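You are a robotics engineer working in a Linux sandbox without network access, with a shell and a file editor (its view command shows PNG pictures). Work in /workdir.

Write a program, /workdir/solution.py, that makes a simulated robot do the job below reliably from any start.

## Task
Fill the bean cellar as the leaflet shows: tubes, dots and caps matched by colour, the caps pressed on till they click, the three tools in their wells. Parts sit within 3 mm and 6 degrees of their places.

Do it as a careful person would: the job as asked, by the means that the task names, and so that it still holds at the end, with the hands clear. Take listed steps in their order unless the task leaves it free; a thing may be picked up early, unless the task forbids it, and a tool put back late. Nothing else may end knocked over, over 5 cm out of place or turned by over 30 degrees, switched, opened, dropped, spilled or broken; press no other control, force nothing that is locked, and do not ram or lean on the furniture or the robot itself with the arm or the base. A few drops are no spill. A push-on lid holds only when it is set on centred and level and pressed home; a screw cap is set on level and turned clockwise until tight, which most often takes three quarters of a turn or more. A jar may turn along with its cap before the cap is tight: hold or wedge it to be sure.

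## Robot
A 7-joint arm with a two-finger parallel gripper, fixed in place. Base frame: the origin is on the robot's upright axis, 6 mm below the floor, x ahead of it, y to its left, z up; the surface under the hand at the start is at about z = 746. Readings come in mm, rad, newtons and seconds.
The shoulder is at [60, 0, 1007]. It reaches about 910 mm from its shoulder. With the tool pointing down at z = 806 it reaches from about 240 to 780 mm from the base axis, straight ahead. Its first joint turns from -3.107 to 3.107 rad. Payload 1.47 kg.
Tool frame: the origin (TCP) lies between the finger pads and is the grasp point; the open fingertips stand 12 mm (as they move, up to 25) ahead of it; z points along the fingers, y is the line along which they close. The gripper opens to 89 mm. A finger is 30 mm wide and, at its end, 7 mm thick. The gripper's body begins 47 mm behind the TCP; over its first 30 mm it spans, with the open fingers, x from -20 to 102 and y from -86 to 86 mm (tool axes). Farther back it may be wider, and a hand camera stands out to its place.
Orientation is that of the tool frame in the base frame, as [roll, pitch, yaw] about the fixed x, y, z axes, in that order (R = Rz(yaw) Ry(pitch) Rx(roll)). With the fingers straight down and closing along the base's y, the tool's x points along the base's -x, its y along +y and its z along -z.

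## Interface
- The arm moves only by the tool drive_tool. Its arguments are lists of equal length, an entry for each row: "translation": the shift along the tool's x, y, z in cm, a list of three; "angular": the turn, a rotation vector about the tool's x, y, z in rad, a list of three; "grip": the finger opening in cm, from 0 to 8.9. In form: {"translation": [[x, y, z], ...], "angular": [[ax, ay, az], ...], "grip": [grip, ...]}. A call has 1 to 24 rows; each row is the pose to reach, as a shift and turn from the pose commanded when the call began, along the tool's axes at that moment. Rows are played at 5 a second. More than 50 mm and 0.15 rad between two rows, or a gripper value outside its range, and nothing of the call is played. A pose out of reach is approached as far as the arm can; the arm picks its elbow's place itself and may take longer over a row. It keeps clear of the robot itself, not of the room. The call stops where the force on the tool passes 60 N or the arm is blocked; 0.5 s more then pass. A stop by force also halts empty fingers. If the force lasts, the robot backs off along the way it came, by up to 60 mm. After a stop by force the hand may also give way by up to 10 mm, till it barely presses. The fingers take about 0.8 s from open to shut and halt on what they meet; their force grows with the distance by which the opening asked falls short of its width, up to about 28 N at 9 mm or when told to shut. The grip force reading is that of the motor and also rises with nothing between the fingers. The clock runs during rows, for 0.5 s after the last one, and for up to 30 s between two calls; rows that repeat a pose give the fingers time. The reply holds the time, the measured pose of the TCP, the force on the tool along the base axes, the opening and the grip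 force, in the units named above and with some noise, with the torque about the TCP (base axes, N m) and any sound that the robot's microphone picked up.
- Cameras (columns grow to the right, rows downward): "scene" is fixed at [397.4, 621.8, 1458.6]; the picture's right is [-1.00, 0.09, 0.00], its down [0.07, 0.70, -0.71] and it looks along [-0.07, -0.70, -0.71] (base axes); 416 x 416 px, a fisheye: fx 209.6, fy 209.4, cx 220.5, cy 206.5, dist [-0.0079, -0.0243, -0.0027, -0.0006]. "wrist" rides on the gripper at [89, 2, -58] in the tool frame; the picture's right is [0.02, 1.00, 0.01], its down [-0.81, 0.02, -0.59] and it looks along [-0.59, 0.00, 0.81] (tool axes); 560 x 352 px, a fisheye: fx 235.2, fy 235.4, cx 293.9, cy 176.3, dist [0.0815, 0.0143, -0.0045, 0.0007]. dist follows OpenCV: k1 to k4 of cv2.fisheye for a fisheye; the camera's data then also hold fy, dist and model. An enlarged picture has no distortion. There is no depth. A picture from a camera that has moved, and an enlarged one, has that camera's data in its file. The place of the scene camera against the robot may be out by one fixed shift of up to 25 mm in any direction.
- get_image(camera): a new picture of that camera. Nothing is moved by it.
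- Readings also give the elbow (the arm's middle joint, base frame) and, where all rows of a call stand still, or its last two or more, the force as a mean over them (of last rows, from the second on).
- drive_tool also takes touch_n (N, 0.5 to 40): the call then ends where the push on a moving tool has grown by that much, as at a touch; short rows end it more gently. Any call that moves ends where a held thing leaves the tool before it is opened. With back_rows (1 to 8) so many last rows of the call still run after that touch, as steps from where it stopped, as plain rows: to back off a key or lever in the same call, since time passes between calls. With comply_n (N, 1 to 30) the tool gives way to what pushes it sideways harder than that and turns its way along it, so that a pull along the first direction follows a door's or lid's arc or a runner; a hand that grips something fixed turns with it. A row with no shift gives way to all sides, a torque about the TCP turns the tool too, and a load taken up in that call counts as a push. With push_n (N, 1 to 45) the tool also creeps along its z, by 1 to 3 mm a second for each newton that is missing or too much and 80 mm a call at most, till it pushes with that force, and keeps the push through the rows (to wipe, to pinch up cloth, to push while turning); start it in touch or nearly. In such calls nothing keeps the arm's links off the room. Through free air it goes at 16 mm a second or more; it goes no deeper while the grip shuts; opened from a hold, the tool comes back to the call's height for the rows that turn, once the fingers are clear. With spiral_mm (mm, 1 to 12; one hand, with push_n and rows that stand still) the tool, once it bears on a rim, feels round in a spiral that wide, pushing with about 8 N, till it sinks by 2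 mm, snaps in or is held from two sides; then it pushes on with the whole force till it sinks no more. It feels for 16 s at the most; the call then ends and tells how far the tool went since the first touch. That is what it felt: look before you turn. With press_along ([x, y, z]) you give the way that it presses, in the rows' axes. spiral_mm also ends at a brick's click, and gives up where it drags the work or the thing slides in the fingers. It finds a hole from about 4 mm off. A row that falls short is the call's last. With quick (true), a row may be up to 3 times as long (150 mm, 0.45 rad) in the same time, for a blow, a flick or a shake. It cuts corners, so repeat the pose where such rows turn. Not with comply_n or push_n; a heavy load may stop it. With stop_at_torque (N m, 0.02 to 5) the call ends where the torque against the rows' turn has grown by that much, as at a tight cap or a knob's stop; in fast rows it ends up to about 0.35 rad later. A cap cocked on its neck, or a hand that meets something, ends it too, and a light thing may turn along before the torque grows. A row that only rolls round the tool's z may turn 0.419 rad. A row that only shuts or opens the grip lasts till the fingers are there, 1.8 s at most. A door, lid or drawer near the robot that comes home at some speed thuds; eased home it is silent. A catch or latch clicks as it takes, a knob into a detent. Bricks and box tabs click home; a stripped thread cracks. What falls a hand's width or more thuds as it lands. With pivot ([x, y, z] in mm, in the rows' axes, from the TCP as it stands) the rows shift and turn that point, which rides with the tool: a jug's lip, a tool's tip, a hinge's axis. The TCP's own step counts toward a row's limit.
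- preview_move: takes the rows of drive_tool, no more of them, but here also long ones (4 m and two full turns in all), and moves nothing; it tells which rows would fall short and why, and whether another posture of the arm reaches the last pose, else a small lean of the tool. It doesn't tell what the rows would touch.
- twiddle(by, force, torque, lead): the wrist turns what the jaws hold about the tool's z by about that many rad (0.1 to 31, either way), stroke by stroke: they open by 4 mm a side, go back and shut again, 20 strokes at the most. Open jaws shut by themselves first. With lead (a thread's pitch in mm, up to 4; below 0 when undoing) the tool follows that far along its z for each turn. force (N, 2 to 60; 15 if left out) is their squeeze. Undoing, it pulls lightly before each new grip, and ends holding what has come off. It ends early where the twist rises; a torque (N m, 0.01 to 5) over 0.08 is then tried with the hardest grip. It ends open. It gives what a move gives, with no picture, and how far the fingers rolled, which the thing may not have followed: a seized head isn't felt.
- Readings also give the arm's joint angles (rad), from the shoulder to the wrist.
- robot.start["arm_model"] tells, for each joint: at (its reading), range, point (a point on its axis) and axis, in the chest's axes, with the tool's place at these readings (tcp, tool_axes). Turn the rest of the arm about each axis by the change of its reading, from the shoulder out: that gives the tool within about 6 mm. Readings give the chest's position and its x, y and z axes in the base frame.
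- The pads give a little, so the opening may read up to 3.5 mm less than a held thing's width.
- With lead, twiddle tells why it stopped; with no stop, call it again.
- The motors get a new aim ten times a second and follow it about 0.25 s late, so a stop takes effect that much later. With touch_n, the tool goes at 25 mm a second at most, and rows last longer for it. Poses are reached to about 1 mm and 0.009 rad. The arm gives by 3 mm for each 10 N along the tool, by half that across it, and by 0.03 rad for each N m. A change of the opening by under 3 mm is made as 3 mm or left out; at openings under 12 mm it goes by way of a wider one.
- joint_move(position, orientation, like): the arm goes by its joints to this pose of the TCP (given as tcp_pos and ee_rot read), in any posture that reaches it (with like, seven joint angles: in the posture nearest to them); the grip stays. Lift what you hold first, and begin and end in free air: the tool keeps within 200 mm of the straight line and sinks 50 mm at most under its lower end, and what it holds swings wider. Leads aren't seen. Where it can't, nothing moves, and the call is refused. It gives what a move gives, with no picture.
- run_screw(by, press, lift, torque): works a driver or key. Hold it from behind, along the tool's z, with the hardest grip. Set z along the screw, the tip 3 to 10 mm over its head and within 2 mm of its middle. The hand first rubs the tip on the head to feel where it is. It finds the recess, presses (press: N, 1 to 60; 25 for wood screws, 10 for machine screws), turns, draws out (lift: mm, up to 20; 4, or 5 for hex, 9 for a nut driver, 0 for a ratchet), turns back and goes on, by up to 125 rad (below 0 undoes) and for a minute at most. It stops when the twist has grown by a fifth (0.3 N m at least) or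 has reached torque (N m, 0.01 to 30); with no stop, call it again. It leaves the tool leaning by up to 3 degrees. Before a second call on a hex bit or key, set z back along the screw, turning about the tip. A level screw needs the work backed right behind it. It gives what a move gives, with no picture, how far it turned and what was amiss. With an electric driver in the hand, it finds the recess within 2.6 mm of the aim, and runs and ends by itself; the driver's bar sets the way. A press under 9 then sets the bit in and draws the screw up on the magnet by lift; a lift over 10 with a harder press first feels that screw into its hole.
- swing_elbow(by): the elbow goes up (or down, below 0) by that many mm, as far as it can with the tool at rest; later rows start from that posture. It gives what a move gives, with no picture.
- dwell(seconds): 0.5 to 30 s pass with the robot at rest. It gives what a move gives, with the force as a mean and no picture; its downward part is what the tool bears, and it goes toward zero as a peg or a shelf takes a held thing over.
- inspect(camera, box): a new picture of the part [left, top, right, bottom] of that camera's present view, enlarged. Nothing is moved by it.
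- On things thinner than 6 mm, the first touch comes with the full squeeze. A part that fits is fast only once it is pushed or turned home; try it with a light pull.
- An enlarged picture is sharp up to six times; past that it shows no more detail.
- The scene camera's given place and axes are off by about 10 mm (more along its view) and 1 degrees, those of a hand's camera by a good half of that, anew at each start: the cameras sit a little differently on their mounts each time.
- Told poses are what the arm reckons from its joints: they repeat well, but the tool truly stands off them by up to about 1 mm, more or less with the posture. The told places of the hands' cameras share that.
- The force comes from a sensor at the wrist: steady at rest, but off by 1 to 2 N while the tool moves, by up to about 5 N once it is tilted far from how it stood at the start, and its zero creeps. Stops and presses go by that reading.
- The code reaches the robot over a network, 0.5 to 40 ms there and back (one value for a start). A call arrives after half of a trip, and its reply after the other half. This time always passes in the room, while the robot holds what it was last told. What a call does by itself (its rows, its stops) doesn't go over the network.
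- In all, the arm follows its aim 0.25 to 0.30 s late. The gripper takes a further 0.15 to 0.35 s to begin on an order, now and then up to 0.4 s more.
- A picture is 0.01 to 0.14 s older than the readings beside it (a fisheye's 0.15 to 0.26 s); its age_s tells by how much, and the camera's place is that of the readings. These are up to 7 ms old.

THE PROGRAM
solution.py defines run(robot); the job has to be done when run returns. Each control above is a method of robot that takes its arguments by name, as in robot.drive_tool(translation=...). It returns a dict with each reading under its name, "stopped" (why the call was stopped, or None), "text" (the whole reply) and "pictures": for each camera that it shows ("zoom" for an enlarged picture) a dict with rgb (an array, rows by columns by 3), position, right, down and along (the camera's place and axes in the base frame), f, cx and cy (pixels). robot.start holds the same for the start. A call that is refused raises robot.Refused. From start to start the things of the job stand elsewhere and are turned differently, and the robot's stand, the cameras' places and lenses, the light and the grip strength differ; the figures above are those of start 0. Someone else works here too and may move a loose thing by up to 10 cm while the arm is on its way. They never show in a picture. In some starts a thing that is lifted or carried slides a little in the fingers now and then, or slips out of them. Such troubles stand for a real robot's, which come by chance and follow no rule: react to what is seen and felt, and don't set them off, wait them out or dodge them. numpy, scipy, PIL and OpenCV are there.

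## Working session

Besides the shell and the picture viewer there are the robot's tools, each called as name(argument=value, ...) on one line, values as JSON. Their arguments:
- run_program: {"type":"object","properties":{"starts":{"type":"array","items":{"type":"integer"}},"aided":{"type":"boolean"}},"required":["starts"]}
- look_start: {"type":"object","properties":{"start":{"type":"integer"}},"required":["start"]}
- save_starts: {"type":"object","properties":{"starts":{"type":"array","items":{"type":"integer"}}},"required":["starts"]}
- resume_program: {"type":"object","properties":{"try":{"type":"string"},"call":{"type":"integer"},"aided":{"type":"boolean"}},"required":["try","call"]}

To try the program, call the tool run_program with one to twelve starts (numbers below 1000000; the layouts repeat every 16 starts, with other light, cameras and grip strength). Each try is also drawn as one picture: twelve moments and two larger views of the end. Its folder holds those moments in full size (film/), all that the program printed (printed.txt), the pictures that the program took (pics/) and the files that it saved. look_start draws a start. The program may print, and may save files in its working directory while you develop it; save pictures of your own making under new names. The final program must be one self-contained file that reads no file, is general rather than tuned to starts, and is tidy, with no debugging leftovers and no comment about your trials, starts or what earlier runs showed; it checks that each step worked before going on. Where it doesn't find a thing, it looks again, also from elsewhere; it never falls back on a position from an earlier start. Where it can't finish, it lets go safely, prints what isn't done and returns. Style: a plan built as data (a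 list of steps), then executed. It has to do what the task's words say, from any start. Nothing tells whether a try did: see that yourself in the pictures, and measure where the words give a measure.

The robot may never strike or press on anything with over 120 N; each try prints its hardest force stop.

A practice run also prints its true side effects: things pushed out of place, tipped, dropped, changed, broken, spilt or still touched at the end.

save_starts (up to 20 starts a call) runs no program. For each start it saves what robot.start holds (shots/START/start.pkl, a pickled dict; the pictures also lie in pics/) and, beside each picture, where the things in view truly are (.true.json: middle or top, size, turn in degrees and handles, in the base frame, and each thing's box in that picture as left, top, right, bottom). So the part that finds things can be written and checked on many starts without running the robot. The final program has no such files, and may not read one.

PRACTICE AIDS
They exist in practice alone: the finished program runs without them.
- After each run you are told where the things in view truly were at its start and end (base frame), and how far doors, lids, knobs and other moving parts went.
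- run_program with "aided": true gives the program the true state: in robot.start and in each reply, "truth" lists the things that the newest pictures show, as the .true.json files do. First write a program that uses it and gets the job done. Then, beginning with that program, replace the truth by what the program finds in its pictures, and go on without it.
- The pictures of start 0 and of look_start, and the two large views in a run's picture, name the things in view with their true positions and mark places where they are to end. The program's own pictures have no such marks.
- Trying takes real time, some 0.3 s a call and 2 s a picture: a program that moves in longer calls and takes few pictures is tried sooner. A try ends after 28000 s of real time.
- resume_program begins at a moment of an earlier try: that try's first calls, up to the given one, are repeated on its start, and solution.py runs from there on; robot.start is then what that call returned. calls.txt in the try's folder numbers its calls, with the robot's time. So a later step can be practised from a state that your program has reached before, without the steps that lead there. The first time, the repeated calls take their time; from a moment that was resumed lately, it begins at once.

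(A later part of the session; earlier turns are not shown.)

run_program(starts=[132,133,135,136,137,138,145,150], aided=true)

```text
start 132: the program ran to its end; ended at 2358 s after 1159 calls; force stops 0; side effects: none; picture: runs/026_start132/film.png
truly, at the start (base frame, mm): bean cellar block middle [540.0, 379.0, 765.0], turned 9.0 degrees; red bean tube middle [323.0, 667.0, 792.0], turned 145.0 degrees; orange bean tube middle [234.0, 659.0, 787.0], turned -50.0 degrees; yellow bean tube middle [390.0, 546.0, 792.0], turned -138.0 degrees; green bean tube middle [497.0, 636.0, 787.0], turned 52.0 degrees; blue bean tube middle [374.0, 634.0, 792.0], turned -162.0 degrees; purple bean tube middle [339.0, 579.0, 792.0], turned 107.0 degrees; bean funnel middle [751.0, 239.0, 779.0], turned 147.0 degrees; bean mister middle [172.0, 582.0, 780.0], turned 159.0 degrees; grinder brush middle [330.0, 480.0, 790.0], turned -41.0 degrees; red tube cap middle [692.0, 148.0, 769.0], turned -112.0 degrees; orange tube cap middle [598.0, 149.0, 769.0], turned 122.0 degrees; yellow tube cap middle [628.0, 111.0, 769.0], turned 13.0 degrees; green tube cap middle [748.0, 139.0, 769.0], turned 117.0 degrees; blue tube cap middle [630.0, 202.0, 769.0], turned -160.0 degrees; purple tube cap middle [712.0, 86.0, 769.0], turned -10.0 degrees
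truly, at the end (base frame, mm): bean cellar block middle [540.0, 379.0, 765.0], turned 9.0 degrees; red bean tube middle [433.0, 389.0, 798.0], turned 172.0 degrees; orange bean tube middle [234.0, 861.0, 760.0], turned 89.0 degrees; yellow bean tube middle [515.0, 401.0, 798.0], turned -158.0 degrees; green bean tube middle [557.0, 408.0, 798.0], turned 7.0 degrees; blue bean tube middle [737.0, 515.0, 760.0], turned 58.0 degrees; purple bean tube middle [640.0, 421.0, 798.0], turned 81.0 degrees; bean funnel middle [466.0, 340.0, 785.0], turned -149.0 degrees; bean mister middle [544.0, 352.0, 792.0], turned 146.0 degrees; grinder brush middle [622.0, 364.0, 796.0], turned -7.0 degrees; red tube cap middle [433.0, 389.0, 836.0], turned -87.0 degrees; orange tube cap middle [598.0, 149.0, 769.0], turned 122.0 degrees; yellow tube cap middle [515.0, 401.0, 836.0], turned -150.0 degrees; green tube cap middle [557.0, 408.0, 836.0], turned 129.0 degrees; purple tube cap middle [640.0, 421.0, 836.0], turned 4.0 degrees; bean cellar leaflet middle [688.0, 689.0, 879.0], turned -37.0 degrees
115 red tube: held like this, there is no room for the hand at i
177 orange tube: there is no good way to take it
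253 orange tube: there is no good way to take it
265 orange tube: there is no good way to take it
277 orange tube: there is no good way to take it
289 orange tube: there is no good way to take it
301 orange tube: there is no good way to take it
313 orange tube: there is no good way to take it
325 orange tube: there is no good way to take it
GIVEUP 325 orange tube [234.0, 861.0, 760.0] 90
424 blue tube: there is no good way to take it
464 blue tube: there is no good way to take it
480 blue tube: there is no good way to take it
496 blue tube: there is no good way to take it
512 blue tube: there is no good way to take it
528 blue tube: there is no good way to take it
544 blue tube: there is no good way to take it
560 blue tube: there is no good way to take it
GIVEUP 560 blue tube [737.0, 515.0, 760.0] 90
1004 brush: it has shifted
1099 brush: something was in the way
The bean cellar is filled.
missed taps 9 snaps [15, 24, 13, 16] real 3251 cpu 509 2:jm ; 48:DROP red tube ; 59:jm ; 127:DROP orange tube ; 142:FLIP ; 146:jm ; 175:jm ; 215:jm ; 263:jm ; 275:jm ; 287:jm ; 299:jm ; 311:jm ; 323:jm ; 359:DROP blue tube ; 382:jm ; 418:jm ; 458:jm ; 474:jm ; 490:jm ; 506:jm ; 522:jm ; 538:jm ; 554:jm ; 678:DROP purple cap ; 742:DROP funnel ; 757:jm ; 799:jm ; 804:FLIP ; 807:FLIP ; 810:jm ; 815:FLIP ; 815:out of reach, approached as far as the arm can: ro ; 816:out of reach, approached as far as the arm can: ro ; 818:jm ; 823:FLIP ; 826:FLIP ; 829:jm ; 834:FLIP ; 834:out of reach, approached as far as the arm can: ro ; 835:out of reach, approache

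start 133: the program ran to its end; ended at 1771 s after 902 calls; force stops 0; side effects: none; picture: runs/026_start133/film.png
truly, at the start (base frame, mm): bean cellar block middle [552.0, 301.0, 763.0], turned 37.0 degrees; red bean tube middle [345.0, 492.0, 793.0], turned 124.0 degrees; orange bean tube middle [309.0, 550.0, 793.0], turned -5.0 degrees; yellow bean tube middle [407.0, 531.0, 793.0], turned 123.0 degrees; green bean tube middle [560.0, 468.0, 788.0], turned 55.0 degrees; blue bean tube middle [382.0, 434.0, 793.0], turned 119.0 degrees; purple bean tube middle [371.0, 589.0, 793.0], turned -64.0 degrees; bean funnel middle [811.0, 146.0, 778.0], turned -176.0 degrees; bean mister middle [233.0, 483.0, 786.0], turned 19.0 degrees; grinder brush middle [289.0, 394.0, 791.0], turned -44.0 degrees; red tube cap middle [658.0, 55.0, 768.0], turned 119.0 degrees; orange tube cap middle [668.0, 146.0, 768.0], turned -115.0 degrees; yellow tube cap middle [622.0, 97.0, 768.0], turned 167.0 degrees; green tube cap middle [708.0, -33.0, 768.0], turned -45.0 degrees; blue tube cap middle [758.0, 16.0, 768.0], turned 156.0 degrees; purple tube cap middle [720.0, 106.0, 768.0], turned 104.0 degrees
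truly, at the end (base frame, mm): bean cellar block middle [552.0, 301.0, 763.0], turned 37.0 degrees; red bean tube middle [440.0, 253.0, 800.0], turned 85.0 degrees; orange bean tube middle [478.0, 282.0, 800.0], turned -33.0 degrees; yellow bean tube middle [516.0, 311.0, 800.0], turned 105.0 degrees; green bean tube middle [553.0, 339.0, 800.0], turned 68.0 degrees; blue bean tube middle [591.0, 368.0, 800.0], turned 106.0 degrees; purple bean tube middle [629.0, 397.0, 800.0], turned -21.0 degrees; bean funnel middle [501.0, 223.0, 786.0], turned -88.0 degrees; bean mister middle [571.0, 277.0, 793.0], turned -89.0 degrees; grinder brush middle [642.0, 330.0, 798.0], turned -141.0 degrees; red tube cap middle [440.0, 253.0, 843.0], turned 146.0 degrees; orange tube cap middle [478.0, 282.0, 843.0], turned 150.0 degrees; yellow tube cap middle [516.0, 311.0, 843.0], turned 146.0 degrees; green tube cap middle [553.0, 339.0, 843.0], turned -36.0 degrees; blue tube cap middle [591.0, 368.0, 843.0], turned -172.0 degrees; purple tube cap middle [629.0, 397.0, 843.0], turned 134.0 degrees
274 purple tube: held like this, there is no room for the hand a
788 funnel: held like this, there is no room for the hand at its
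The bean cellar is filled.
missed taps 4 snaps [23, 14, 21, 13, 16, 19] real 2636 cpu 364 2:jm ; 93:DROP yellow tube ; 193:DROP purple tube ; 215:FLIP ; 221:jm ; 254:FLIP ; 258:jm ; 300:out of reach, approached as far as the arm can: ro ; 301:out of reach, approached as far as the arm can: ro ; 302:jm ; 369:DROP orange cap ; 452:jm ; 473:DROP yellow cap ; 575:DROP blue cap ; 585:FLIP ; 591:jm ; 625:jm ; 719:DROP funnel ; 730:jm ; 765:jm ; 802:FLIP ; 806:jm

start 135: the program ran to its end; ended at 2277 s after 1100 calls; force stops 0; side effects: cellar cap red was dropped, not set down; picture: runs/026_start135/film.png
truly, at the start (base frame, mm): bean cellar block middle [478.0, 323.0, 761.0], turned -58.0 degrees; red bean tube middle [620.0, 35.0, 789.0], turned -172.0 degrees; orange bean tube middle [551.0, 137.0, 789.0], turned -172.0 degrees; yellow bean tube middle [190.0, 635.0, 784.0], turned -128.0 degrees; green bean tube middle [586.0, 86.0, 789.0], turned -14.0 degrees; blue bean tube middle [675.0, 72.0, 789.0], turned 53.0 degrees; purple bean tube middle [641.0, 123.0, 789.0], turned -37.0 degrees; bean funnel middle [266.0, 517.0, 775.0], turned -3.0 degrees; bean mister middle [484.0, 75.0, 782.0], turned -61.0 degrees; grinder brush middle [537.0, -4.0, 787.0], turned -40.0 degrees; red tube cap middle [199.0, 439.0, 766.0], turned 146.0 degrees; orange tube cap middle [227.0, 344.0, 766.0], turned 178.0 degrees; yellow tube cap middle [134.0, 435.0, 766.0], turned -43.0 degrees; green tube cap middle [239.0, 404.0, 766.0], turned 134.0 degrees; blue tube cap middle [138.0, 484.0, 766.0], turned -164.0 degrees; purple tube cap middle [188.0, 393.0, 766.0], turned 15.0 degrees
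truly, at the end (base frame, mm): bean cellar block middle [478.0, 323.0, 761.0], turned -58.0 degrees; red bean tube middle [444.0, 428.0, 795.0], turned -121.0 degrees; orange bean tube middle [466.0, 392.0, 795.0], turned 122.0 degrees; yellow bean tube middle [490.0, 355.0, 795.0], turned 110.0 degrees; green bean tube middle [494.0, 429.0, 756.0], turned 34.0 degrees; blue bean tube middle [535.0, 284.0, 795.0], turned -26.0 degrees; purple bean tube middle [557.0, 248.0, 795.0], turned -93.0 degrees; bean funnel middle [411.0, 376.0, 782.0], turned -20.0 degrees; bean mister middle [454.0, 308.0, 789.0], turned -40.0 degrees; grinder brush middle [497.0, 240.0, 793.0], turned -19.0 degrees; red tube cap middle [371.0, 462.0, 751.0], turned -180.0 degrees; orange tube cap middle [466.0, 392.0, 834.0], turned -163.0 degrees; yellow tube cap middle [490.0, 355.0, 834.0], turned -167.0 degrees; green tube cap middle [239.0, 404.0, 766.0], turned 134.0 degrees; blue tube cap middle [535.0, 284.0, 834.0], turned -138.0 degrees; purple tube cap middle [557.0, 248.0, 834.0], turned -100.0 degrees
185 green tube: there is no good way to take it
321 green tube: there is no good way to take it
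335 green tube: there is no good way to take it
349 green tube: there is no good way to take it
365 green tube: there is no good way to take it
381 green tube: there is no good way to take it
395 green tube: there is no good way to take it
411 green tube: there is no good way to take it
GIVEUP 411 green tube [494.0, 429.0, 756.0] 90
483 red cap: something was in the way
580 red cap: something was in the way
601 red cap: something was in the way
622 red cap: something was in the way
640 red cap: the way down was blocked
663 red cap: something was in the way
684 red cap: something was in the way
707 red cap: something was in the way
GIVEUP 707 red cap [371.0, 462.0, 751.0] 180
749 purple cap: it is no longer where it was
791 purple cap: it is no longer where it was
811 purple cap: it is no longer where it was
833 purple cap: it is no longer where it was
The bean cellar is filled.
missed taps 4 snaps [22, 14, 16, 0] real 3237 cpu 542 1:jm ; 32:jm ; 123:DROP green tube ; 196:DROP blue tube ; 283:jm ; 350:out of reach, approached as far as the arm can: ro ; 351:jm ; 366:out of reach, approached as far as the arm can: ro ; 367:jm ; 400:out of reach, approached as far as the arm can: ro ; 401:jm ; 423:DROP red cap ; 459:jm ; 640:out of reach, approached as far as the arm can: ro ; 643:jm ; 691:jm ; 886:DROP funnel ; 914:jm ; 1007:DROP brush

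start 136: the program ran to its end; ended at 2977 s after 1413 calls; force stops 0; side effects: none; picture: runs/026_start136/film.png
truly, at the start (base frame, mm): bean cellar block middle [461.0, -303.0, 762.0], turned 141.0 degrees; red bean tube middle [475.0, 60.0, 789.0], turned 129.0 degrees; orange bean tube middle [538.0, -2.0, 789.0], turned 123.0 degrees; yellow bean tube middle [471.0, -61.0, 789.0], turned 12.0 degrees; green bean tube middle [596.0, -159.0, 785.0], turned 152.0 degrees; blue bean tube middle [473.0, 0.0, 789.0], turned -100.0 degrees; purple bean tube middle [540.0, 58.0, 789.0], turned -50.0 degrees; bean funnel middle [463.0, -543.0, 776.0], turned -21.0 degrees; bean mister middle [384.0, 139.0, 778.0], turned 111.0 degrees; grinder brush middle [383.0, -44.0, 787.0], turned -179.0 degrees; red tube cap middle [312.0, -488.0, 767.0], turned -73.0 degrees; orange tube cap middle [392.0, -606.0, 767.0], turned -2.0 degrees; yellow tube cap middle [383.0, -534.0, 767.0], turned -67.0 degrees; green tube cap middle [319.0, -636.0, 767.0], turned 160.0 degrees; blue tube cap middle [358.0, -486.0, 767.0], turned -135.0 degrees; purple tube cap middle [299.0, -573.0, 767.0], turned -52.0 degrees
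truly, at the end (base frame, mm): bean cellar block middle [461.0, -303.0, 762.0], turned 141.0 degrees; red bean tube middle [528.0, -389.0, 796.0], turned 49.0 degrees; orange bean tube middle [598.0, -266.0, 757.0], turned 140.0 degrees; yellow bean tube middle [462.0, -337.0, 796.0], turned -38.0 degrees; green bean tube middle [429.0, -310.0, 796.0], turned 111.0 degrees; blue bean tube middle [606.0, -213.0, 757.0], turned -40.0 degrees; purple bean tube middle [363.0, -258.0, 796.0], turned -95.0 degrees; bean funnel middle [462.0, -543.0, 786.0], turned 59.0 degrees; bean mister middle [478.0, -281.0, 789.0], turned 126.0 degrees; grinder brush middle [416.0, -231.0, 794.0], turned -170.0 degrees; red tube cap middle [528.0, -389.0, 834.0], turned -92.0 degrees; orange tube cap middle [392.0, -606.0, 767.0], turned -2.0 degrees; yellow tube cap middle [462.0, -337.0, 834.0], turned -47.0 degrees; green tube cap middle [-88.0, -180.0, 54.0], turned 129.0 degrees; blue tube cap middle [358.0, -486.0, 767.0], turned -135.0 degrees; purple tube cap middle [363.0, -258.0, 834.0], turned -24.0 degrees
90 orange tube: it is no longer where it was
183 orange tube: something was in the way
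206 orange tube: something was in the way
224 orange tube: it is no longer where it was
244 orange tube: it is no longer where it was
266 orange tube: something was in the way
289 orange tube: something was in the way
309 orange tube: it is no longer where it was
GIVEUP 309 orange tube [526.0, -206.0, 758.0] 90
475 blue tube: something was in the way
525 blue tube: something was in the way
548 blue tube: something was in the way
571 blue tube: something was in the way
594 blue tube: something was in the way
617 blue tube: something was in the way
640 blue tube: something was in the way
663 blue tube: something was in the way
GIVEUP 663 blue tube [606.0, -213.0, 757.0] 90
821 green cap: held like this, there is no room for the hand at 
907 green cap: held like this, there is no room for the hand at 
GIVEUP 907 green cap [-88.0, -178.0, 55.0] 165
990 funnel: held like this, there is no room for the hand at its
1021 funnel: held like this, there is no room for the hand at its
1053 funnel: held like this, there is no room for the hand at its
1083 funnel: held like this, there is no room for the hand at its
1115 funnel: held like this, there is no room for the hand at its
1147 funnel: held like this, there is no room for the hand at its
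1177 funnel: held like this, there is no room for the hand at its
1209 funnel: held like this, there is no room for the hand at its
GIVEUP 1209 funnel [462.0, -543.0, 786.0] 180
1244 brush: it has shifted
1334 brush: held like this, there is no room for the hand at its 
The bean cellar is filled.
missed taps 11 snaps [12, 19, 14] real 4409 cpu 642 1:jm ; 28:jm ; 72:DROP orange tube ; 101:DROP yellow tube ; 158:the tool went since the first touch: [-0.4, -0.7,  ; 158:stopped in row 3: it sank and bears again, or is h ; 194:jm ; 227:jm ; 269:jm ; 292:jm ; 321:DROP green tube ; 368:jm ; 420:DROP blue tube ; 455:jm ; 479:jm ; 528:jm ; 551:jm ; 574:jm ; 597:jm ; 620:jm ; 643:jm ; 666:jm ; 753:DROP green cap ; 763:FLIP ; 770:jm ; 800:jm ; 854:jm ; 907:heard: thud, thud ; 921:DROP funnel ; 924:jm ; 963:jm ; 973:jm ; 1017:REFUSED joint_move ; 1017:REFUSED joint_move ; 1024:jm ; 1086:jm ; 1118:jm ; 1180:jm ; 1271:DROP brush ; 1345:jm ; 1363:slid

start 137: the program ran to its end; ended at 2124 s after 1057 calls; force stops 0; side effects: cellar mister on the floor; picture: runs/026_start137/film.png
truly, at the start (base frame, mm): bean cellar block middle [406.0, 279.0, 755.0], turned -43.0 degrees; red bean tube middle [597.0, 181.0, 785.0], turned 172.0 degrees; orange bean tube middle [647.0, 135.0, 785.0], turned -115.0 degrees; yellow bean tube middle [647.0, 234.0, 785.0], turned 124.0 degrees; green bean tube middle [382.0, 484.0, 780.0], turned 51.0 degrees; blue bean tube middle [696.0, 188.0, 785.0], turned 55.0 degrees; purple bean tube middle [696.0, 89.0, 785.0], turned -13.0 degrees; bean funnel middle [229.0, 555.0, 770.0], turned -174.0 degrees; bean mister middle [542.0, 98.0, 778.0], turned -3.0 degrees; grinder brush middle [617.0, 28.0, 783.0],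 turned 169.0 degrees; red tube cap middle [218.0, 432.0, 760.0], turned 147.0 degrees; orange tube cap middle [133.0, 521.0, 760.0], turned -125.0 degrees; yellow tube cap middle [123.0, 424.0, 760.0], turned 28.0 degrees; green tube cap middle [150.0, 375.0, 760.0], turned 0.0 degrees; blue tube cap middle [80.0, 476.0, 760.0], turned -101.0 degrees; purple tube cap middle [162.0, 466.0, 760.0], turned 78.0 degrees
truly, at the end (base frame, mm): bean cellar block middle [405.0, 279.0, 755.0], turned -43.0 degrees; red bean tube middle [340.0, 380.0, 792.0], turned 135.0 degrees; orange bean tube middle [374.0, 349.0, 792.0], turned -84.0 degrees; yellow bean tube middle [408.0, 317.0, 792.0], turned 92.0 degrees; green bean tube middle [442.0, 285.0, 792.0], turned -35.0 degrees; blue bean tube middle [476.0, 253.0, 792.0], turned -118.0 degrees; purple bean tube middle [510.0, 222.0, 792.0], turned 10.0 degrees; bean funnel middle [320.0, 317.0, 778.0], turned 140.0 degrees; grinder brush middle [449.0, 197.0, 790.0], turned -103.0 degrees; red tube cap middle [340.0, 380.0, 834.0], turned 159.0 degrees; orange tube cap middle [374.0, 349.0, 834.0], turned 140.0 degrees; yellow tube cap middle [408.0, 317.0, 834.0], turned -83.0 degrees; green tube cap middle [442.0, 285.0, 834.0], turned -90.0 degrees; blue tube cap middle [476.0, 253.0, 834.0], turned 141.0 degrees; purple tube cap middle [510.0, 222.0, 834.0], turned -28.0 degrees; bean cellar leaflet middle [635.0, 538.0, 867.0], turned -41.0 degrees
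350 blue tube: something was in the way
399 blue tube: something was in the way
432 blue tube: it does not show in the fingers
GIVEUP 816 mister [219.0, 92.0, 6.0] 90
882 brush: it has shifted
905 brush: something was in the way
926 brush: something was in the way
949 brush: something was in the way
977 brush: the arm did not get there
980 brush: the arm did not get there
983 brush: the arm did not get there
The bean cellar is filled.
missed taps 3 snaps [21, 30, 17, 22, 25, 23] real 3108 cpu 432 1:jm ; 46:DROP red tube ; 140:DROP orange tube ; 159:jm ; 284:DROP blue tube ; 426:slid 3 ; 565:DROP yellow cap ; 665:DROP blue cap ; 764:DROP funnel ; 816:DROP mister ; 816:heard: thud, thud ; 828:DROP brush ; 889:jm ; 933:jm ; 975:out of reach, approached as far as the arm can: ro ; 976:out of reach, approached as far as the arm can: ro ; 977:REFUSED joint_move ; 977:REFUSED joint_move ; 977:out of reach, approached as far as the arm can: ro ; 978:out of reach, approached as far as the arm can: ro ; 979:out of reach, approached as far as the arm can: ro ; 980:REFUSED joint_move ; 980:REFUSED

start 138: the program ran to its end; ended at 2839 s after 1391 calls; force stops 0; side effects: none; picture: runs/026_start138/film.png
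truly, at the start (base frame, mm): bean cellar block middle [463.0, 231.0, 751.0], turned 35.0 degrees; red bean tube middle [381.0, 442.0, 779.0], turned -180.0 degrees; orange bean tube middle [339.0, 489.0, 779.0], turned -14.0 degrees; yellow bean tube middle [288.0, 443.0, 779.0], turned -114.0 degrees; green bean tube middle [460.0, 445.0, 775.0], turned 105.0 degrees; blue bean tube middle [331.0, 396.0, 779.0], turned 131.0 degrees; purple bean tube middle [373.0, 349.0, 779.0], turned -16.0 degrees; bean funnel middle [779.0, 35.0, 766.0], turned 78.0 degrees; bean mister middle [186.0, 437.0, 768.0], turned 117.0 degrees; grinder brush middle [295.0, 297.0, 778.0], turned -161.0 degrees; red tube cap middle [734.0, -58.0, 756.0], turned -166.0 degrees; orange tube cap middle [669.0, -103.0, 756.0], turned -95.0 degrees; yellow tube cap middle [647.0, -49.0, 756.0], turned 67.0 degrees; green tube cap middle [707.0, -8.0, 756.0], turned 42.0 degrees; blue tube cap middle [608.0, -2.0, 756.0], turned 70.0 degrees; purple tube cap middle [658.0, 5.0, 756.0], turned -8.0 degrees
truly, at the end (base frame, mm): bean cellar block middle [464.0, 231.0, 751.0], turned 35.0 degrees; red bean tube middle [358.0, 190.0, 786.0], turned 161.0 degrees; orange bean tube middle [394.0, 216.0, 786.0], turned -39.0 degrees; yellow bean tube middle [430.0, 241.0, 786.0], turned -151.0 degrees; green bean tube middle [466.0, 267.0, 786.0], turned 165.0 degrees; blue bean tube middle [502.0, 292.0, 786.0], turned 101.0 degrees; purple bean tube middle [537.0, 317.0, 786.0], turned -48.0 degrees; bean funnel middle [412.0, 160.0, 773.0], turned 110.0 degrees; bean mister middle [460.0, 347.0, 742.0], turned 133.0 degrees; grinder brush middle [548.0, 255.0, 784.0], turned 106.0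 degrees; red tube cap middle [358.0, 190.0, 826.0], turned -123.0 degrees; orange tube cap middle [394.0, 216.0, 826.0], turned -3.0 degrees; yellow tube cap middle [430.0, 241.0, 826.0], turned -178.0 degrees; green tube cap middle [466.0, 267.0, 826.0], turned 64.0 degrees; blue tube cap middle [512.0, 257.0, 779.0], turned 121.0 degrees; purple tube cap middle [537.0, 317.0, 826.0], turned 23.0 degrees
197 green tube: held like this, there is no room for the hand at
639 blue cap: held like this, there is no room for the hand at i
712 blue cap: something was in the way
725 blue cap: something was in the way
757 blue cap: held like this, there is no room for the hand at i
813 blue cap: held like this, there is no room for the hand at i
864 blue cap: held like this, there is no room for the hand at i
920 blue cap: held like this, there is no room for the hand at i
981 blue cap: held like this, there is no room for the hand at i
GIVEUP 981 blue cap [515.0, 258.0, 779.0] 180
1147 mister: something was in the way
1168 mister: something was in the way
1189 mister: something was in the way
1212 mister: something was in the way
1233 mister: something was in the way
1254 mister: something was in the way
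1275 mister: something was in the way
1296 mister: something was in the way
GIVEUP 1296 mister [460.0, 347.0, 742.0] 90
1329 brush: it has shifted
The bean cellar is filled.
missed taps 4 snaps [43, 44, 34, 28, 25] real 4081 cpu 640 1:jm ; 122:DROP green tube ; 232:DROP purple tube ; 287:jm ; 301:FLIP ; 316:jm ; 405:DROP yellow cap ; 472:DROP green cap ; 569:DROP blue cap ; 642:jm ; 709:jm ; 735:jm ; 760:jm ; 867:jm ; 923:jm ; 927:jm ; 995:DROP funnel ; 998:jm ; 1008:jm ; 1094:DROP mister ; 1192:jm ; 1308:DROP brush ; 1373:jm

start 145: the program ran to its end; ended at 2577 s after 1265 calls; force stops 0; side effects: none; picture: runs/026_start145/film.png
truly, at the start (base frame, mm): bean cellar block middle [482.0, 363.0, 761.0], turned 48.0 degrees; red bean tube middle [662.0, 164.0, 790.0], turned -11.0 degrees; orange bean tube middle [216.0, 691.0, 785.0], turned 48.0 degrees; yellow bean tube middle [612.0, 205.0, 790.0], turned -35.0 degrees; green bean tube middle [617.0, 110.0, 790.0], turned -131.0 degrees; blue bean tube middle [567.0, 152.0, 790.0], turned 113.0 degrees; purple bean tube middle [667.0, 68.0, 790.0], turned 166.0 degrees; bean funnel middle [221.0, 497.0, 776.0], turned 140.0 degrees; bean mister middle [761.0, 204.0, 783.0], turned 9.0 degrees; grinder brush middle [685.0, 269.0, 788.0], turned 90.0 degrees; red tube cap middle [308.0, 561.0, 766.0], turned -7.0 degrees; orange tube cap middle [295.0, 640.0, 766.0], turned 6.0 degrees; yellow tube cap middle [251.0, 591.0, 766.0], turned 77.0 degrees; green tube cap middle [325.0, 511.0, 766.0], turned 142.0 degrees; blue tube cap middle [373.0, 540.0, 766.0], turned 84.0 degrees; purple tube cap middle [347.0, 611.0, 766.0], turned -147.0 degrees
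truly, at the end (base frame, mm): bean cellar block middle [482.0, 363.0, 761.0], turned 48.0 degrees; red bean tube middle [138.0, 670.0, 756.0], turned -75.0 degrees; orange bean tube middle [416.0, 331.0, 797.0], turned 52.0 degrees; yellow bean tube middle [447.0, 366.0, 797.0], turned -37.0 degrees; green bean tube middle [476.0, 399.0, 797.0], turned -93.0 degrees; blue bean tube middle [507.0, 433.0, 797.0], turned 157.0 degrees; purple bean tube middle [536.0, 466.0, 797.0], turned 118.0 degrees; bean funnel middle [449.0, 280.0, 783.0], turned -57.0 degrees; bean mister middle [505.0, 344.0, 790.0], turned -144.0 degrees; grinder brush middle [562.0, 407.0, 795.0], turned 142.0 degrees; red tube cap middle [307.0, 561.0, 766.0], turned -2.0 degrees; orange tube cap middle [416.0, 331.0, 837.0], turned -65.0 degrees; yellow tube cap middle [447.0, 366.0, 837.0], turned 26.0 degrees; green tube cap middle [476.0, 399.0, 837.0], turned 91.0 degrees; blue tube cap middle [507.0, 433.0, 837.0], turned 27.0 degrees; purple tube cap middle [536.0, 466.0, 837.0], turned -163.0 degrees
150 orange tube: held like this, there is no room for the hand a
235 orange tube: it stuck on the way in
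246 orange tube: it stuck on the way in
524 red cap: its tube is not in place
579 red tube: there is no good way to take it
594 red tube: there is no good way to take it
613 red tube: something was in the way
635 red tube: something was in the way
657 red tube: something was in the way
673 red tube: there is no good way to take it
694 red tube: something was in the way
717 red tube: something was in the way
GIVEUP 717 red tube [138.0, 670.0, 756.0] 90
1018 funnel: held like this, there is no room for the hand at its
The bean cellar is filled.
missed taps 9 snaps [-1, 13, 19, 10, 10] real 3693 cpu 578 2:jm ; 35:jm ; 73:DROP orange tube ; 79:FLIP ; 85:jm ; 234:the tool went since the first touch: [0.9, 2.0, -1 ; 234:stopped in row 3: it sank and bears again, or is h ; 238:slid 3 ; 248:out of reach, approached as far as the arm can: ro ; 250:jm ; 260:FLIP ; 266:jm ; 330:DROP blue tube ; 424:DROP purple tube ; 483:out of reach, approached as far as the arm can: ro ; 484:out of reach, approached as far as the arm can: ro ; 485:jm ; 705:jm ; 754:DROP yellow cap ; 855:DROP blue cap ; 955:DROP funnel ; 1021:REFUSED joint_move ; 1021:jm ; 1072:DROP mister ; 1083:jm ; 1122:jm ; 1160:DROP brush ; 117

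start 150: the program ran to its end; ended at 3586 s after 1705 calls; force stops 0; side effects: none; picture: runs/026_start150/film.png
truly, at the start (base frame, mm): bean cellar block middle [480.0, 198.0, 757.0], turned -4.0 degrees; red bean tube middle [851.0, 117.0, 786.0], turned 17.0 degrees; orange bean tube middle [199.0, 503.0, 781.0], turned 123.0 degrees; yellow bean tube middle [254.0, 568.0, 781.0], turned -135.0 degrees; green bean tube middle [809.0, 62.0, 786.0], turned -145.0 degrees; blue bean tube middle [757.0, 100.0, 786.0], turned -90.0 degrees; purple bean tube middle [799.0, 156.0, 786.0], turned 98.0 degrees; bean funnel middle [341.0, 467.0, 772.0], turned 49.0 degrees; bean mister middle [706.0, 139.0, 779.0], turned 159.0 degrees; grinder brush middle [740.0, -5.0, 784.0], turned -71.0 degrees; red tube cap middle [347.0, 339.0, 762.0], turned 137.0 degrees; orange tube cap middle [316.0, 282.0, 762.0], turned -60.0 degrees; yellow tube cap middle [221.0, 409.0, 762.0], turned -46.0 degrees; green tube cap middle [246.0, 315.0, 762.0], turned 38.0 degrees; blue tube cap middle [299.0, 383.0, 762.0], turned 180.0 degrees; purple tube cap middle [178.0, 349.0, 762.0], turned -108.0 degrees
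truly, at the end (base frame, mm): bean cellar block middle [480.0, 198.0, 757.0], turned -4.0 degrees; red bean tube middle [370.0, 234.0, 793.0], turned -3.0 degrees; orange bean tube middle [414.0, 231.0, 793.0], turned 75.0 degrees; yellow bean tube middle [459.0, 228.0, 793.0], turned -123.0 degrees; green bean tube middle [504.0, 225.0, 793.0], turned 8.0 degrees; blue bean tube middle [549.0, 222.0, 793.0], turned -179.0 degrees; purple bean tube middle [838.0, 209.0, 761.0], turned -172.0 degrees; bean funnel middle [394.0, 174.0, 779.0], turned 51.0 degrees; bean mister middle [478.0, 169.0, 786.0], turned -13.0 degrees; grinder brush middle [562.0, 163.0, 791.0], turned -96.0 degrees; red tube cap middle [426.0, 197.0, 786.0], turned -15.0 degrees; orange tube cap middle [477.0, 200.0, 786.0], turned -68.0 degrees; yellow tube cap middle [459.0, 228.0, 833.0], turned -62.0 degrees; green tube cap middle [504.0, 225.0, 833.0], turned -10.0 degrees; blue tube cap middle [549.0, 222.0, 833.0], turned 134.0 degrees; purple tube cap middle [178.0, 349.0, 762.0], turned -108.0 degrees
48 red tube: the arm did not get there
50 red tube: the arm did not get there
52 orange tube: the arm did not get there
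299 green tube: held like this, there is no room for the hand at
304 blue tube: it is no longer where it was
359 purple tube: it is no longer where it was
389 purple tube: it is no longer where it was
453 purple tube: it is no longer where it was
476 purple tube: it is no longer where it was
499 purple tube: it has shifted
524 purple tube: it is no longer where it was
544 purple tube: it is no longer where it was
567 purple tube: it is no longer where it was
592 purple tube: it is no longer where it was
GIVEUP 592 purple tube [810.0, 161.0, 788.0] 19
670 red cap: something was in the way
755 orange cap: held like this, there is no room for the hand at
773 yellow cap: something was in the way
781 yellow cap: something was in the way
822 red cap: held like this, there is no room for the hand at it
871 red cap: held like this, there is no room for the hand at it
934 orange cap: held like this, there is no room for the hand at
976 orange cap: something was in the way
996 yellow cap: it is no longer where it was
1037 yellow cap: it is no longer where it was
1130 red cap: something was in the way
1151 red cap: something was in the way
1173 orange cap: something was in the way
1197 orange cap: something was in the way
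1270 red cap: something was in the way
1290 red cap: something was in the way
1314 orange cap: something was in the way
1338 orange cap: something was in the way
1360 red cap: something was in the way
GIVEUP 1360 red cap [425.0, 197.0, 786.0] 180
1382 orange cap: something was in the way
GIVEUP 1382 orange cap [476.0, 197.0, 786.0] 180
1488 mister: it is no longer where it was
1634 brush: held like this, there is no room for the hand at its 
The bean cellar is filled.
missed taps 2 snaps [33, 36, 33] real 4847 cpu 833 1:jm ; 46:out of reach, approached as far as the arm can: ro ; 47:out of reach, approached as far as the arm can: ro ; 48:REFUSED joint_move ; 48:REFUSED joint_move ; 48:out of reach, approached as far as the arm can: ro ; 49:out of reach, approached as far as the arm can: ro ; 50:REFUSED joint_move ; 50:REFUSED joint_move ; 50:out of reach, approached as far as the arm can: ro ; 51:out of reach, approached as far as the arm can: ro ; 52:REFUSED joint_move ; 52:REFUSED joint_move ; 52:out of reach, approached as far as the arm can: ro ; 108:DROP yellow tube ; 195:jm ; 233:DROP green tube ; 244
```

```bash
cd /workdir && wc -l src/* && cat dev/mk.sh && cat src/g_arm.py
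```

```text
  105 src/a_geometry.py
   84 src/b_view.py
   41 src/bw_hand.py
  129 src/c_block.py
  178 src/d_shapes.py
  176 src/e_match.py
   43 src/ex_leaflet.py
  140 src/f_fit.py
  184 src/g_arm.py
  100 src/h_grasp.py
  344 src/i_scene.py
  348 src/j_job.py
 1872 total
#!/bin/bash
cd /workdir
if [ "$1" = final ]; then cat src/*.py > solution.py; else cat src/*.py dev/dbg.py $1 > solution.py; fi
python3 -m py_compile solution.py && wc -l solution.py
# ---------------------------------------------------------------- the arm

FULL_OPENING = 89.0
MAX_ROWS = 24
WRIST_BEHIND, WRIST_ASIDE = 247.0, 76.0  # from the TCP
FULL_STRETCH = 632.0
FOREARM_RADIUS = 62.0


class Trouble(Exception):
    """A step did not go as planned."""


def stretch(position, axes):
    """The least distance from the shoulder to the wrist at this pose of the tool."""
    flange = position - WRIST_BEHIND * axes[:, 2] - SHOULDER
    along = flange @ axes[:, 2]
    return np.hypot(along, np.linalg.norm(flange - along * axes[:, 2]) - WRIST_ASIDE)


def within_reach(position, axes):
    roll = wrap(yaw_of(axes) - azimuth(position))
    return 190.0 < stretch(position, axes) < FULL_STRETCH and abs(roll) < 2.65


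def forearm(position, axes):
    """Points along the forearm from the wrist on, as low as it may lie."""
    flange = position - WRIST_BEHIND * axes[:, 2]
    aside = -heading(azimuth(flange)) - 2 * UP
    wrist = flange + WRIST_ASIDE * unit(aside - (aside @ axes[:, 2]) * axes[:, 2])
    return wrist + np.arange(0, 201, 40)[:, None] * unit(SHOULDER + 100 * UP - wrist)


def route(first, last, step):
    """Poses that lead round the shoulder, rolling the way that the wrist's range allows and drawing in if need be."""
    def coordinates(position, axes):
        roll, pitch, yaw = Rotation.from_matrix(axes).as_euler("xyz")
        return np.array([azimuth(position), radius(position), position[2],
                         roll % (2 * np.pi), pitch, wrap(yaw - azimuth(position))])

    start = coordinates(*first)
    change = coordinates(*last) - start
    rolling = np.hypot(abs(change[0] + change[5]) + abs(change[3]), change[4])
    for inward in (0, 40, 80, 130, 180):
        round_way, out_way = change[0] * max(start[1], radius(last[0])), abs(change[1]) + np.pi * inward
        count = int(np.ceil(max(np.linalg.norm([round_way, out_way, change[2]]) / step, rolling / 0.13, 1)))
        shares = np.cumsum([0.3, 0.7] + [1.0] * (count - 1) + [0.7, 0.3]) / (count + 1)
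        way = start + shares[:, None] * change
        way[:, 1] -= inward * np.sin(np.pi * shares)
        poses = [(polar(*c[:3]), Rotation.from_euler("xyz", [c[3], c[4], c[5] + c[0]]).as_matrix()) for c in way]
        stretches = [stretch(*pose) for pose in poses]
        if max(stretches) < max(FULL_STRETCH, stretches[0] + 1, stretches[-1] + 1):
            break
    return poses


class Arm:
    """Moves in the base frame, and pictures from the hand's camera."""

    def __init__(self, robot):
        self.robot = robot
        self.opening = FULL_OPENING
        self.held = None    # the part in the fingers, in the tool's axes
        self.clicked = False
        self.fix = np.zeros(6)
        self.read(robot.start)
        self.lens = robot.start["pictures"]["wrist"]
        view = View(self.lens)
        self.camera_place = (view.eye - self.position) @ self.axes
        self.camera_axes = self.axes.T @ view.axes

    def read(self, reply, commanded=None):
        self.position = np.array(reply["tcp_pos"], float)
        self.axes = Rotation.from_euler("xyz", reply["ee_rot"]).as_matrix()
        self.width = reply["grip_width"]
        self.force = np.array(reply["contact_force"], float)
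        self.joints = reply["joint angles"]
        self.clicked |= bool(re.search("heard:.*(snap|click)", reply["text"]))
        if commanded:
            self.track(*commanded)
        else:
            self.aim, self.aim_axes, self.aim_readings = self.position, self.axes, 1
        if self.held and self.width < self.opening + 2:
            self.held = None
            raise Trouble("it slipped out of the fingers")

    def track(self, position, axes):
        """Rows count from the commanded pose, so that is kept as the aim; free moves pull it to the readings."""
        way = np.linalg.norm(position - self.aim)
        free = way > 3 and np.linalg.norm(self.force) < 6.5
        self.aim_readings = min(self.aim_readings + free, 5)
        gain, error = free / self.aim_readings, self.position - position
        self.aim = position + free * np.clip(max(way / 300, np.linalg.norm(error) - 1), gain, 1) * error
        self.aim_axes = turn(gain * Rotation.from_matrix(self.axes @ axes.T).as_rotvec()) @ axes

    def in_hand(self):
        return self.held.moved(self.axes, self.position)

    def hold(self, body):
        self.held = body.moved(self.axes.T, -self.position @ self.axes)

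    def play(self, poses, **options):
        """Run through the poses; tells whether the last one was reached without a stop."""
        for first in range(0, len(poses), MAX_ROWS):
            rows = poses[first:first + MAX_ROWS]
            reply = self.robot.drive_tool(
                translation=[((p - self.aim) @ self.aim_axes / 10).tolist() for p, _ in rows],
                angular=[Rotation.from_matrix(self.aim_axes.T @ a).as_rotvec().tolist() for _, a in rows],
                grip=[float(self.opening) / 10] * len(rows), **options)
            arrived = not reply["stopped"] and "out of reach" not in reply["text"]
            self.read(reply, rows[-1] if arrived and "push_n" not in options else None)
            if not arrived:
                return False
        return True

    def line(self, position, axes=None, step=30.0, rest=0, **options):
        """Go straight, at most step mm a row, and stay there for rest more rows."""
        rotvec = Rotation.from_matrix((self.aim_axes if axes is None else axes) @ self.aim_axes.T).as_rotvec()
        count = int(np.ceil(max(np.linalg.norm(position - self.aim) / step, np.linalg.norm(rotvec) / 0.1, 1)))
        poses = [(self.aim + share * (position - self.aim), turn(share * rotvec) @ self.aim_axes)
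                 for share in np.arange(1, count + 1) / count]
        return self.play(poses + poses[-1:] * rest, **options)

    def feel_to(self, position, axes=None, rest=2):
        """Go straight and slowly to a pose, on a way that should be free."""
        arrived = self.line(position, axes, step=5.0, rest=rest, touch_n=5)
        if not arrived and np.linalg.norm(self.position - position) > 3:
            raise Trouble("something was in the way")

    def rise(self, z, **options):
        return self.aim[2] >= z or self.line(at_height(self.aim, z), **options)

    def travel(self, position, axes):
        """Go to a pose through free air, gently if a part is held."""
        poses = route((self.aim, self.aim_axes), (position, axes), 24.0 if self.held else 42.0)
        return self.play(poses + poses[-1:] * 2)

    def wrist_overturned(self):
        return abs(self.joints[4]) > 1.57 and self.joints[5] < 0

    def wound_up(self):
        return abs(self.joints[2]) > 2.2 if self.held else abs(self.joints[2]) > 1.3 or self.wrist_overturned()

    def unwind(self, position, yaw):
        """Go to a high place by the joints, with the elbow up and the wrist rolled the short way."""
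        if self.wrist_overturned():  # it only turns back with the fingers raised
            self.travel(polar(azimuth(self.aim), 500, position[2]), tool_axes(azimuth(self.aim), 1.3))
        bearing = float(azimuth(position))
        for roll in (float(wrap(yaw - bearing)), 0.0):
            with contextlib.suppress(self.robot.Refused):
                return self.read(self.robot.joint_move(position=position.tolist(),
                                                       orientation=[np.pi, 0.0, float(wrap(bearing + roll))],
                                                       like=[bearing, 0.0, 0.0, 1.8, 0.0, 1.3, -roll]))

    def set_opening(self, opening):
        self.opening = np.clip(opening, 0.0, FULL_OPENING)
        self.play([(self.aim, self.aim_axes)] * 2)

    def eye_at(self, position, axes):
        return position + axes @ self.camera_place

    def facing_pose(self, target, axes, distance):
        """The tool's pose that has the target at this distance, in the free part of the picture."""
        return target - axes @ (distance * self.camera_axes @ (0.0, -0.15, 0.99) + self.camera_place), axes

    def snapshot(self):
        return self.view_of(self.robot.get_image(camera="wrist")["pictures"]["wrist"])

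    def close_up(self, points):
        """An enlarged picture of the part of the view that holds these points."""
        right, down, along = (self.axes @ self.camera_axes).T
        view = View({**self.lens, "position": self.eye_at(self.position, self.axes),
                     "right": right, "down": down, "along": along}, self.fix)
        pixels = view.project(points)
        low = np.clip(pixels.min(0) - 10, 0, view.size - 40)
        high = np.clip(pixels.max(0) + 10, low + 40, view.size)
        box = [int(value) for value in (*low, *high)]
        return self.view_of(self.robot.inspect(camera="wrist", box=box)["pictures"]["zoom"])

    def view_of(self, picture):
        fingers = box_corners(hand_boxes(self.width)[[0, 1, 2, 4, 5, 6]]) @ self.axes.T + self.position
        return View({**picture, "hand": (self.position, self.axes, self.width)}, self.fix).without(fingers)
```

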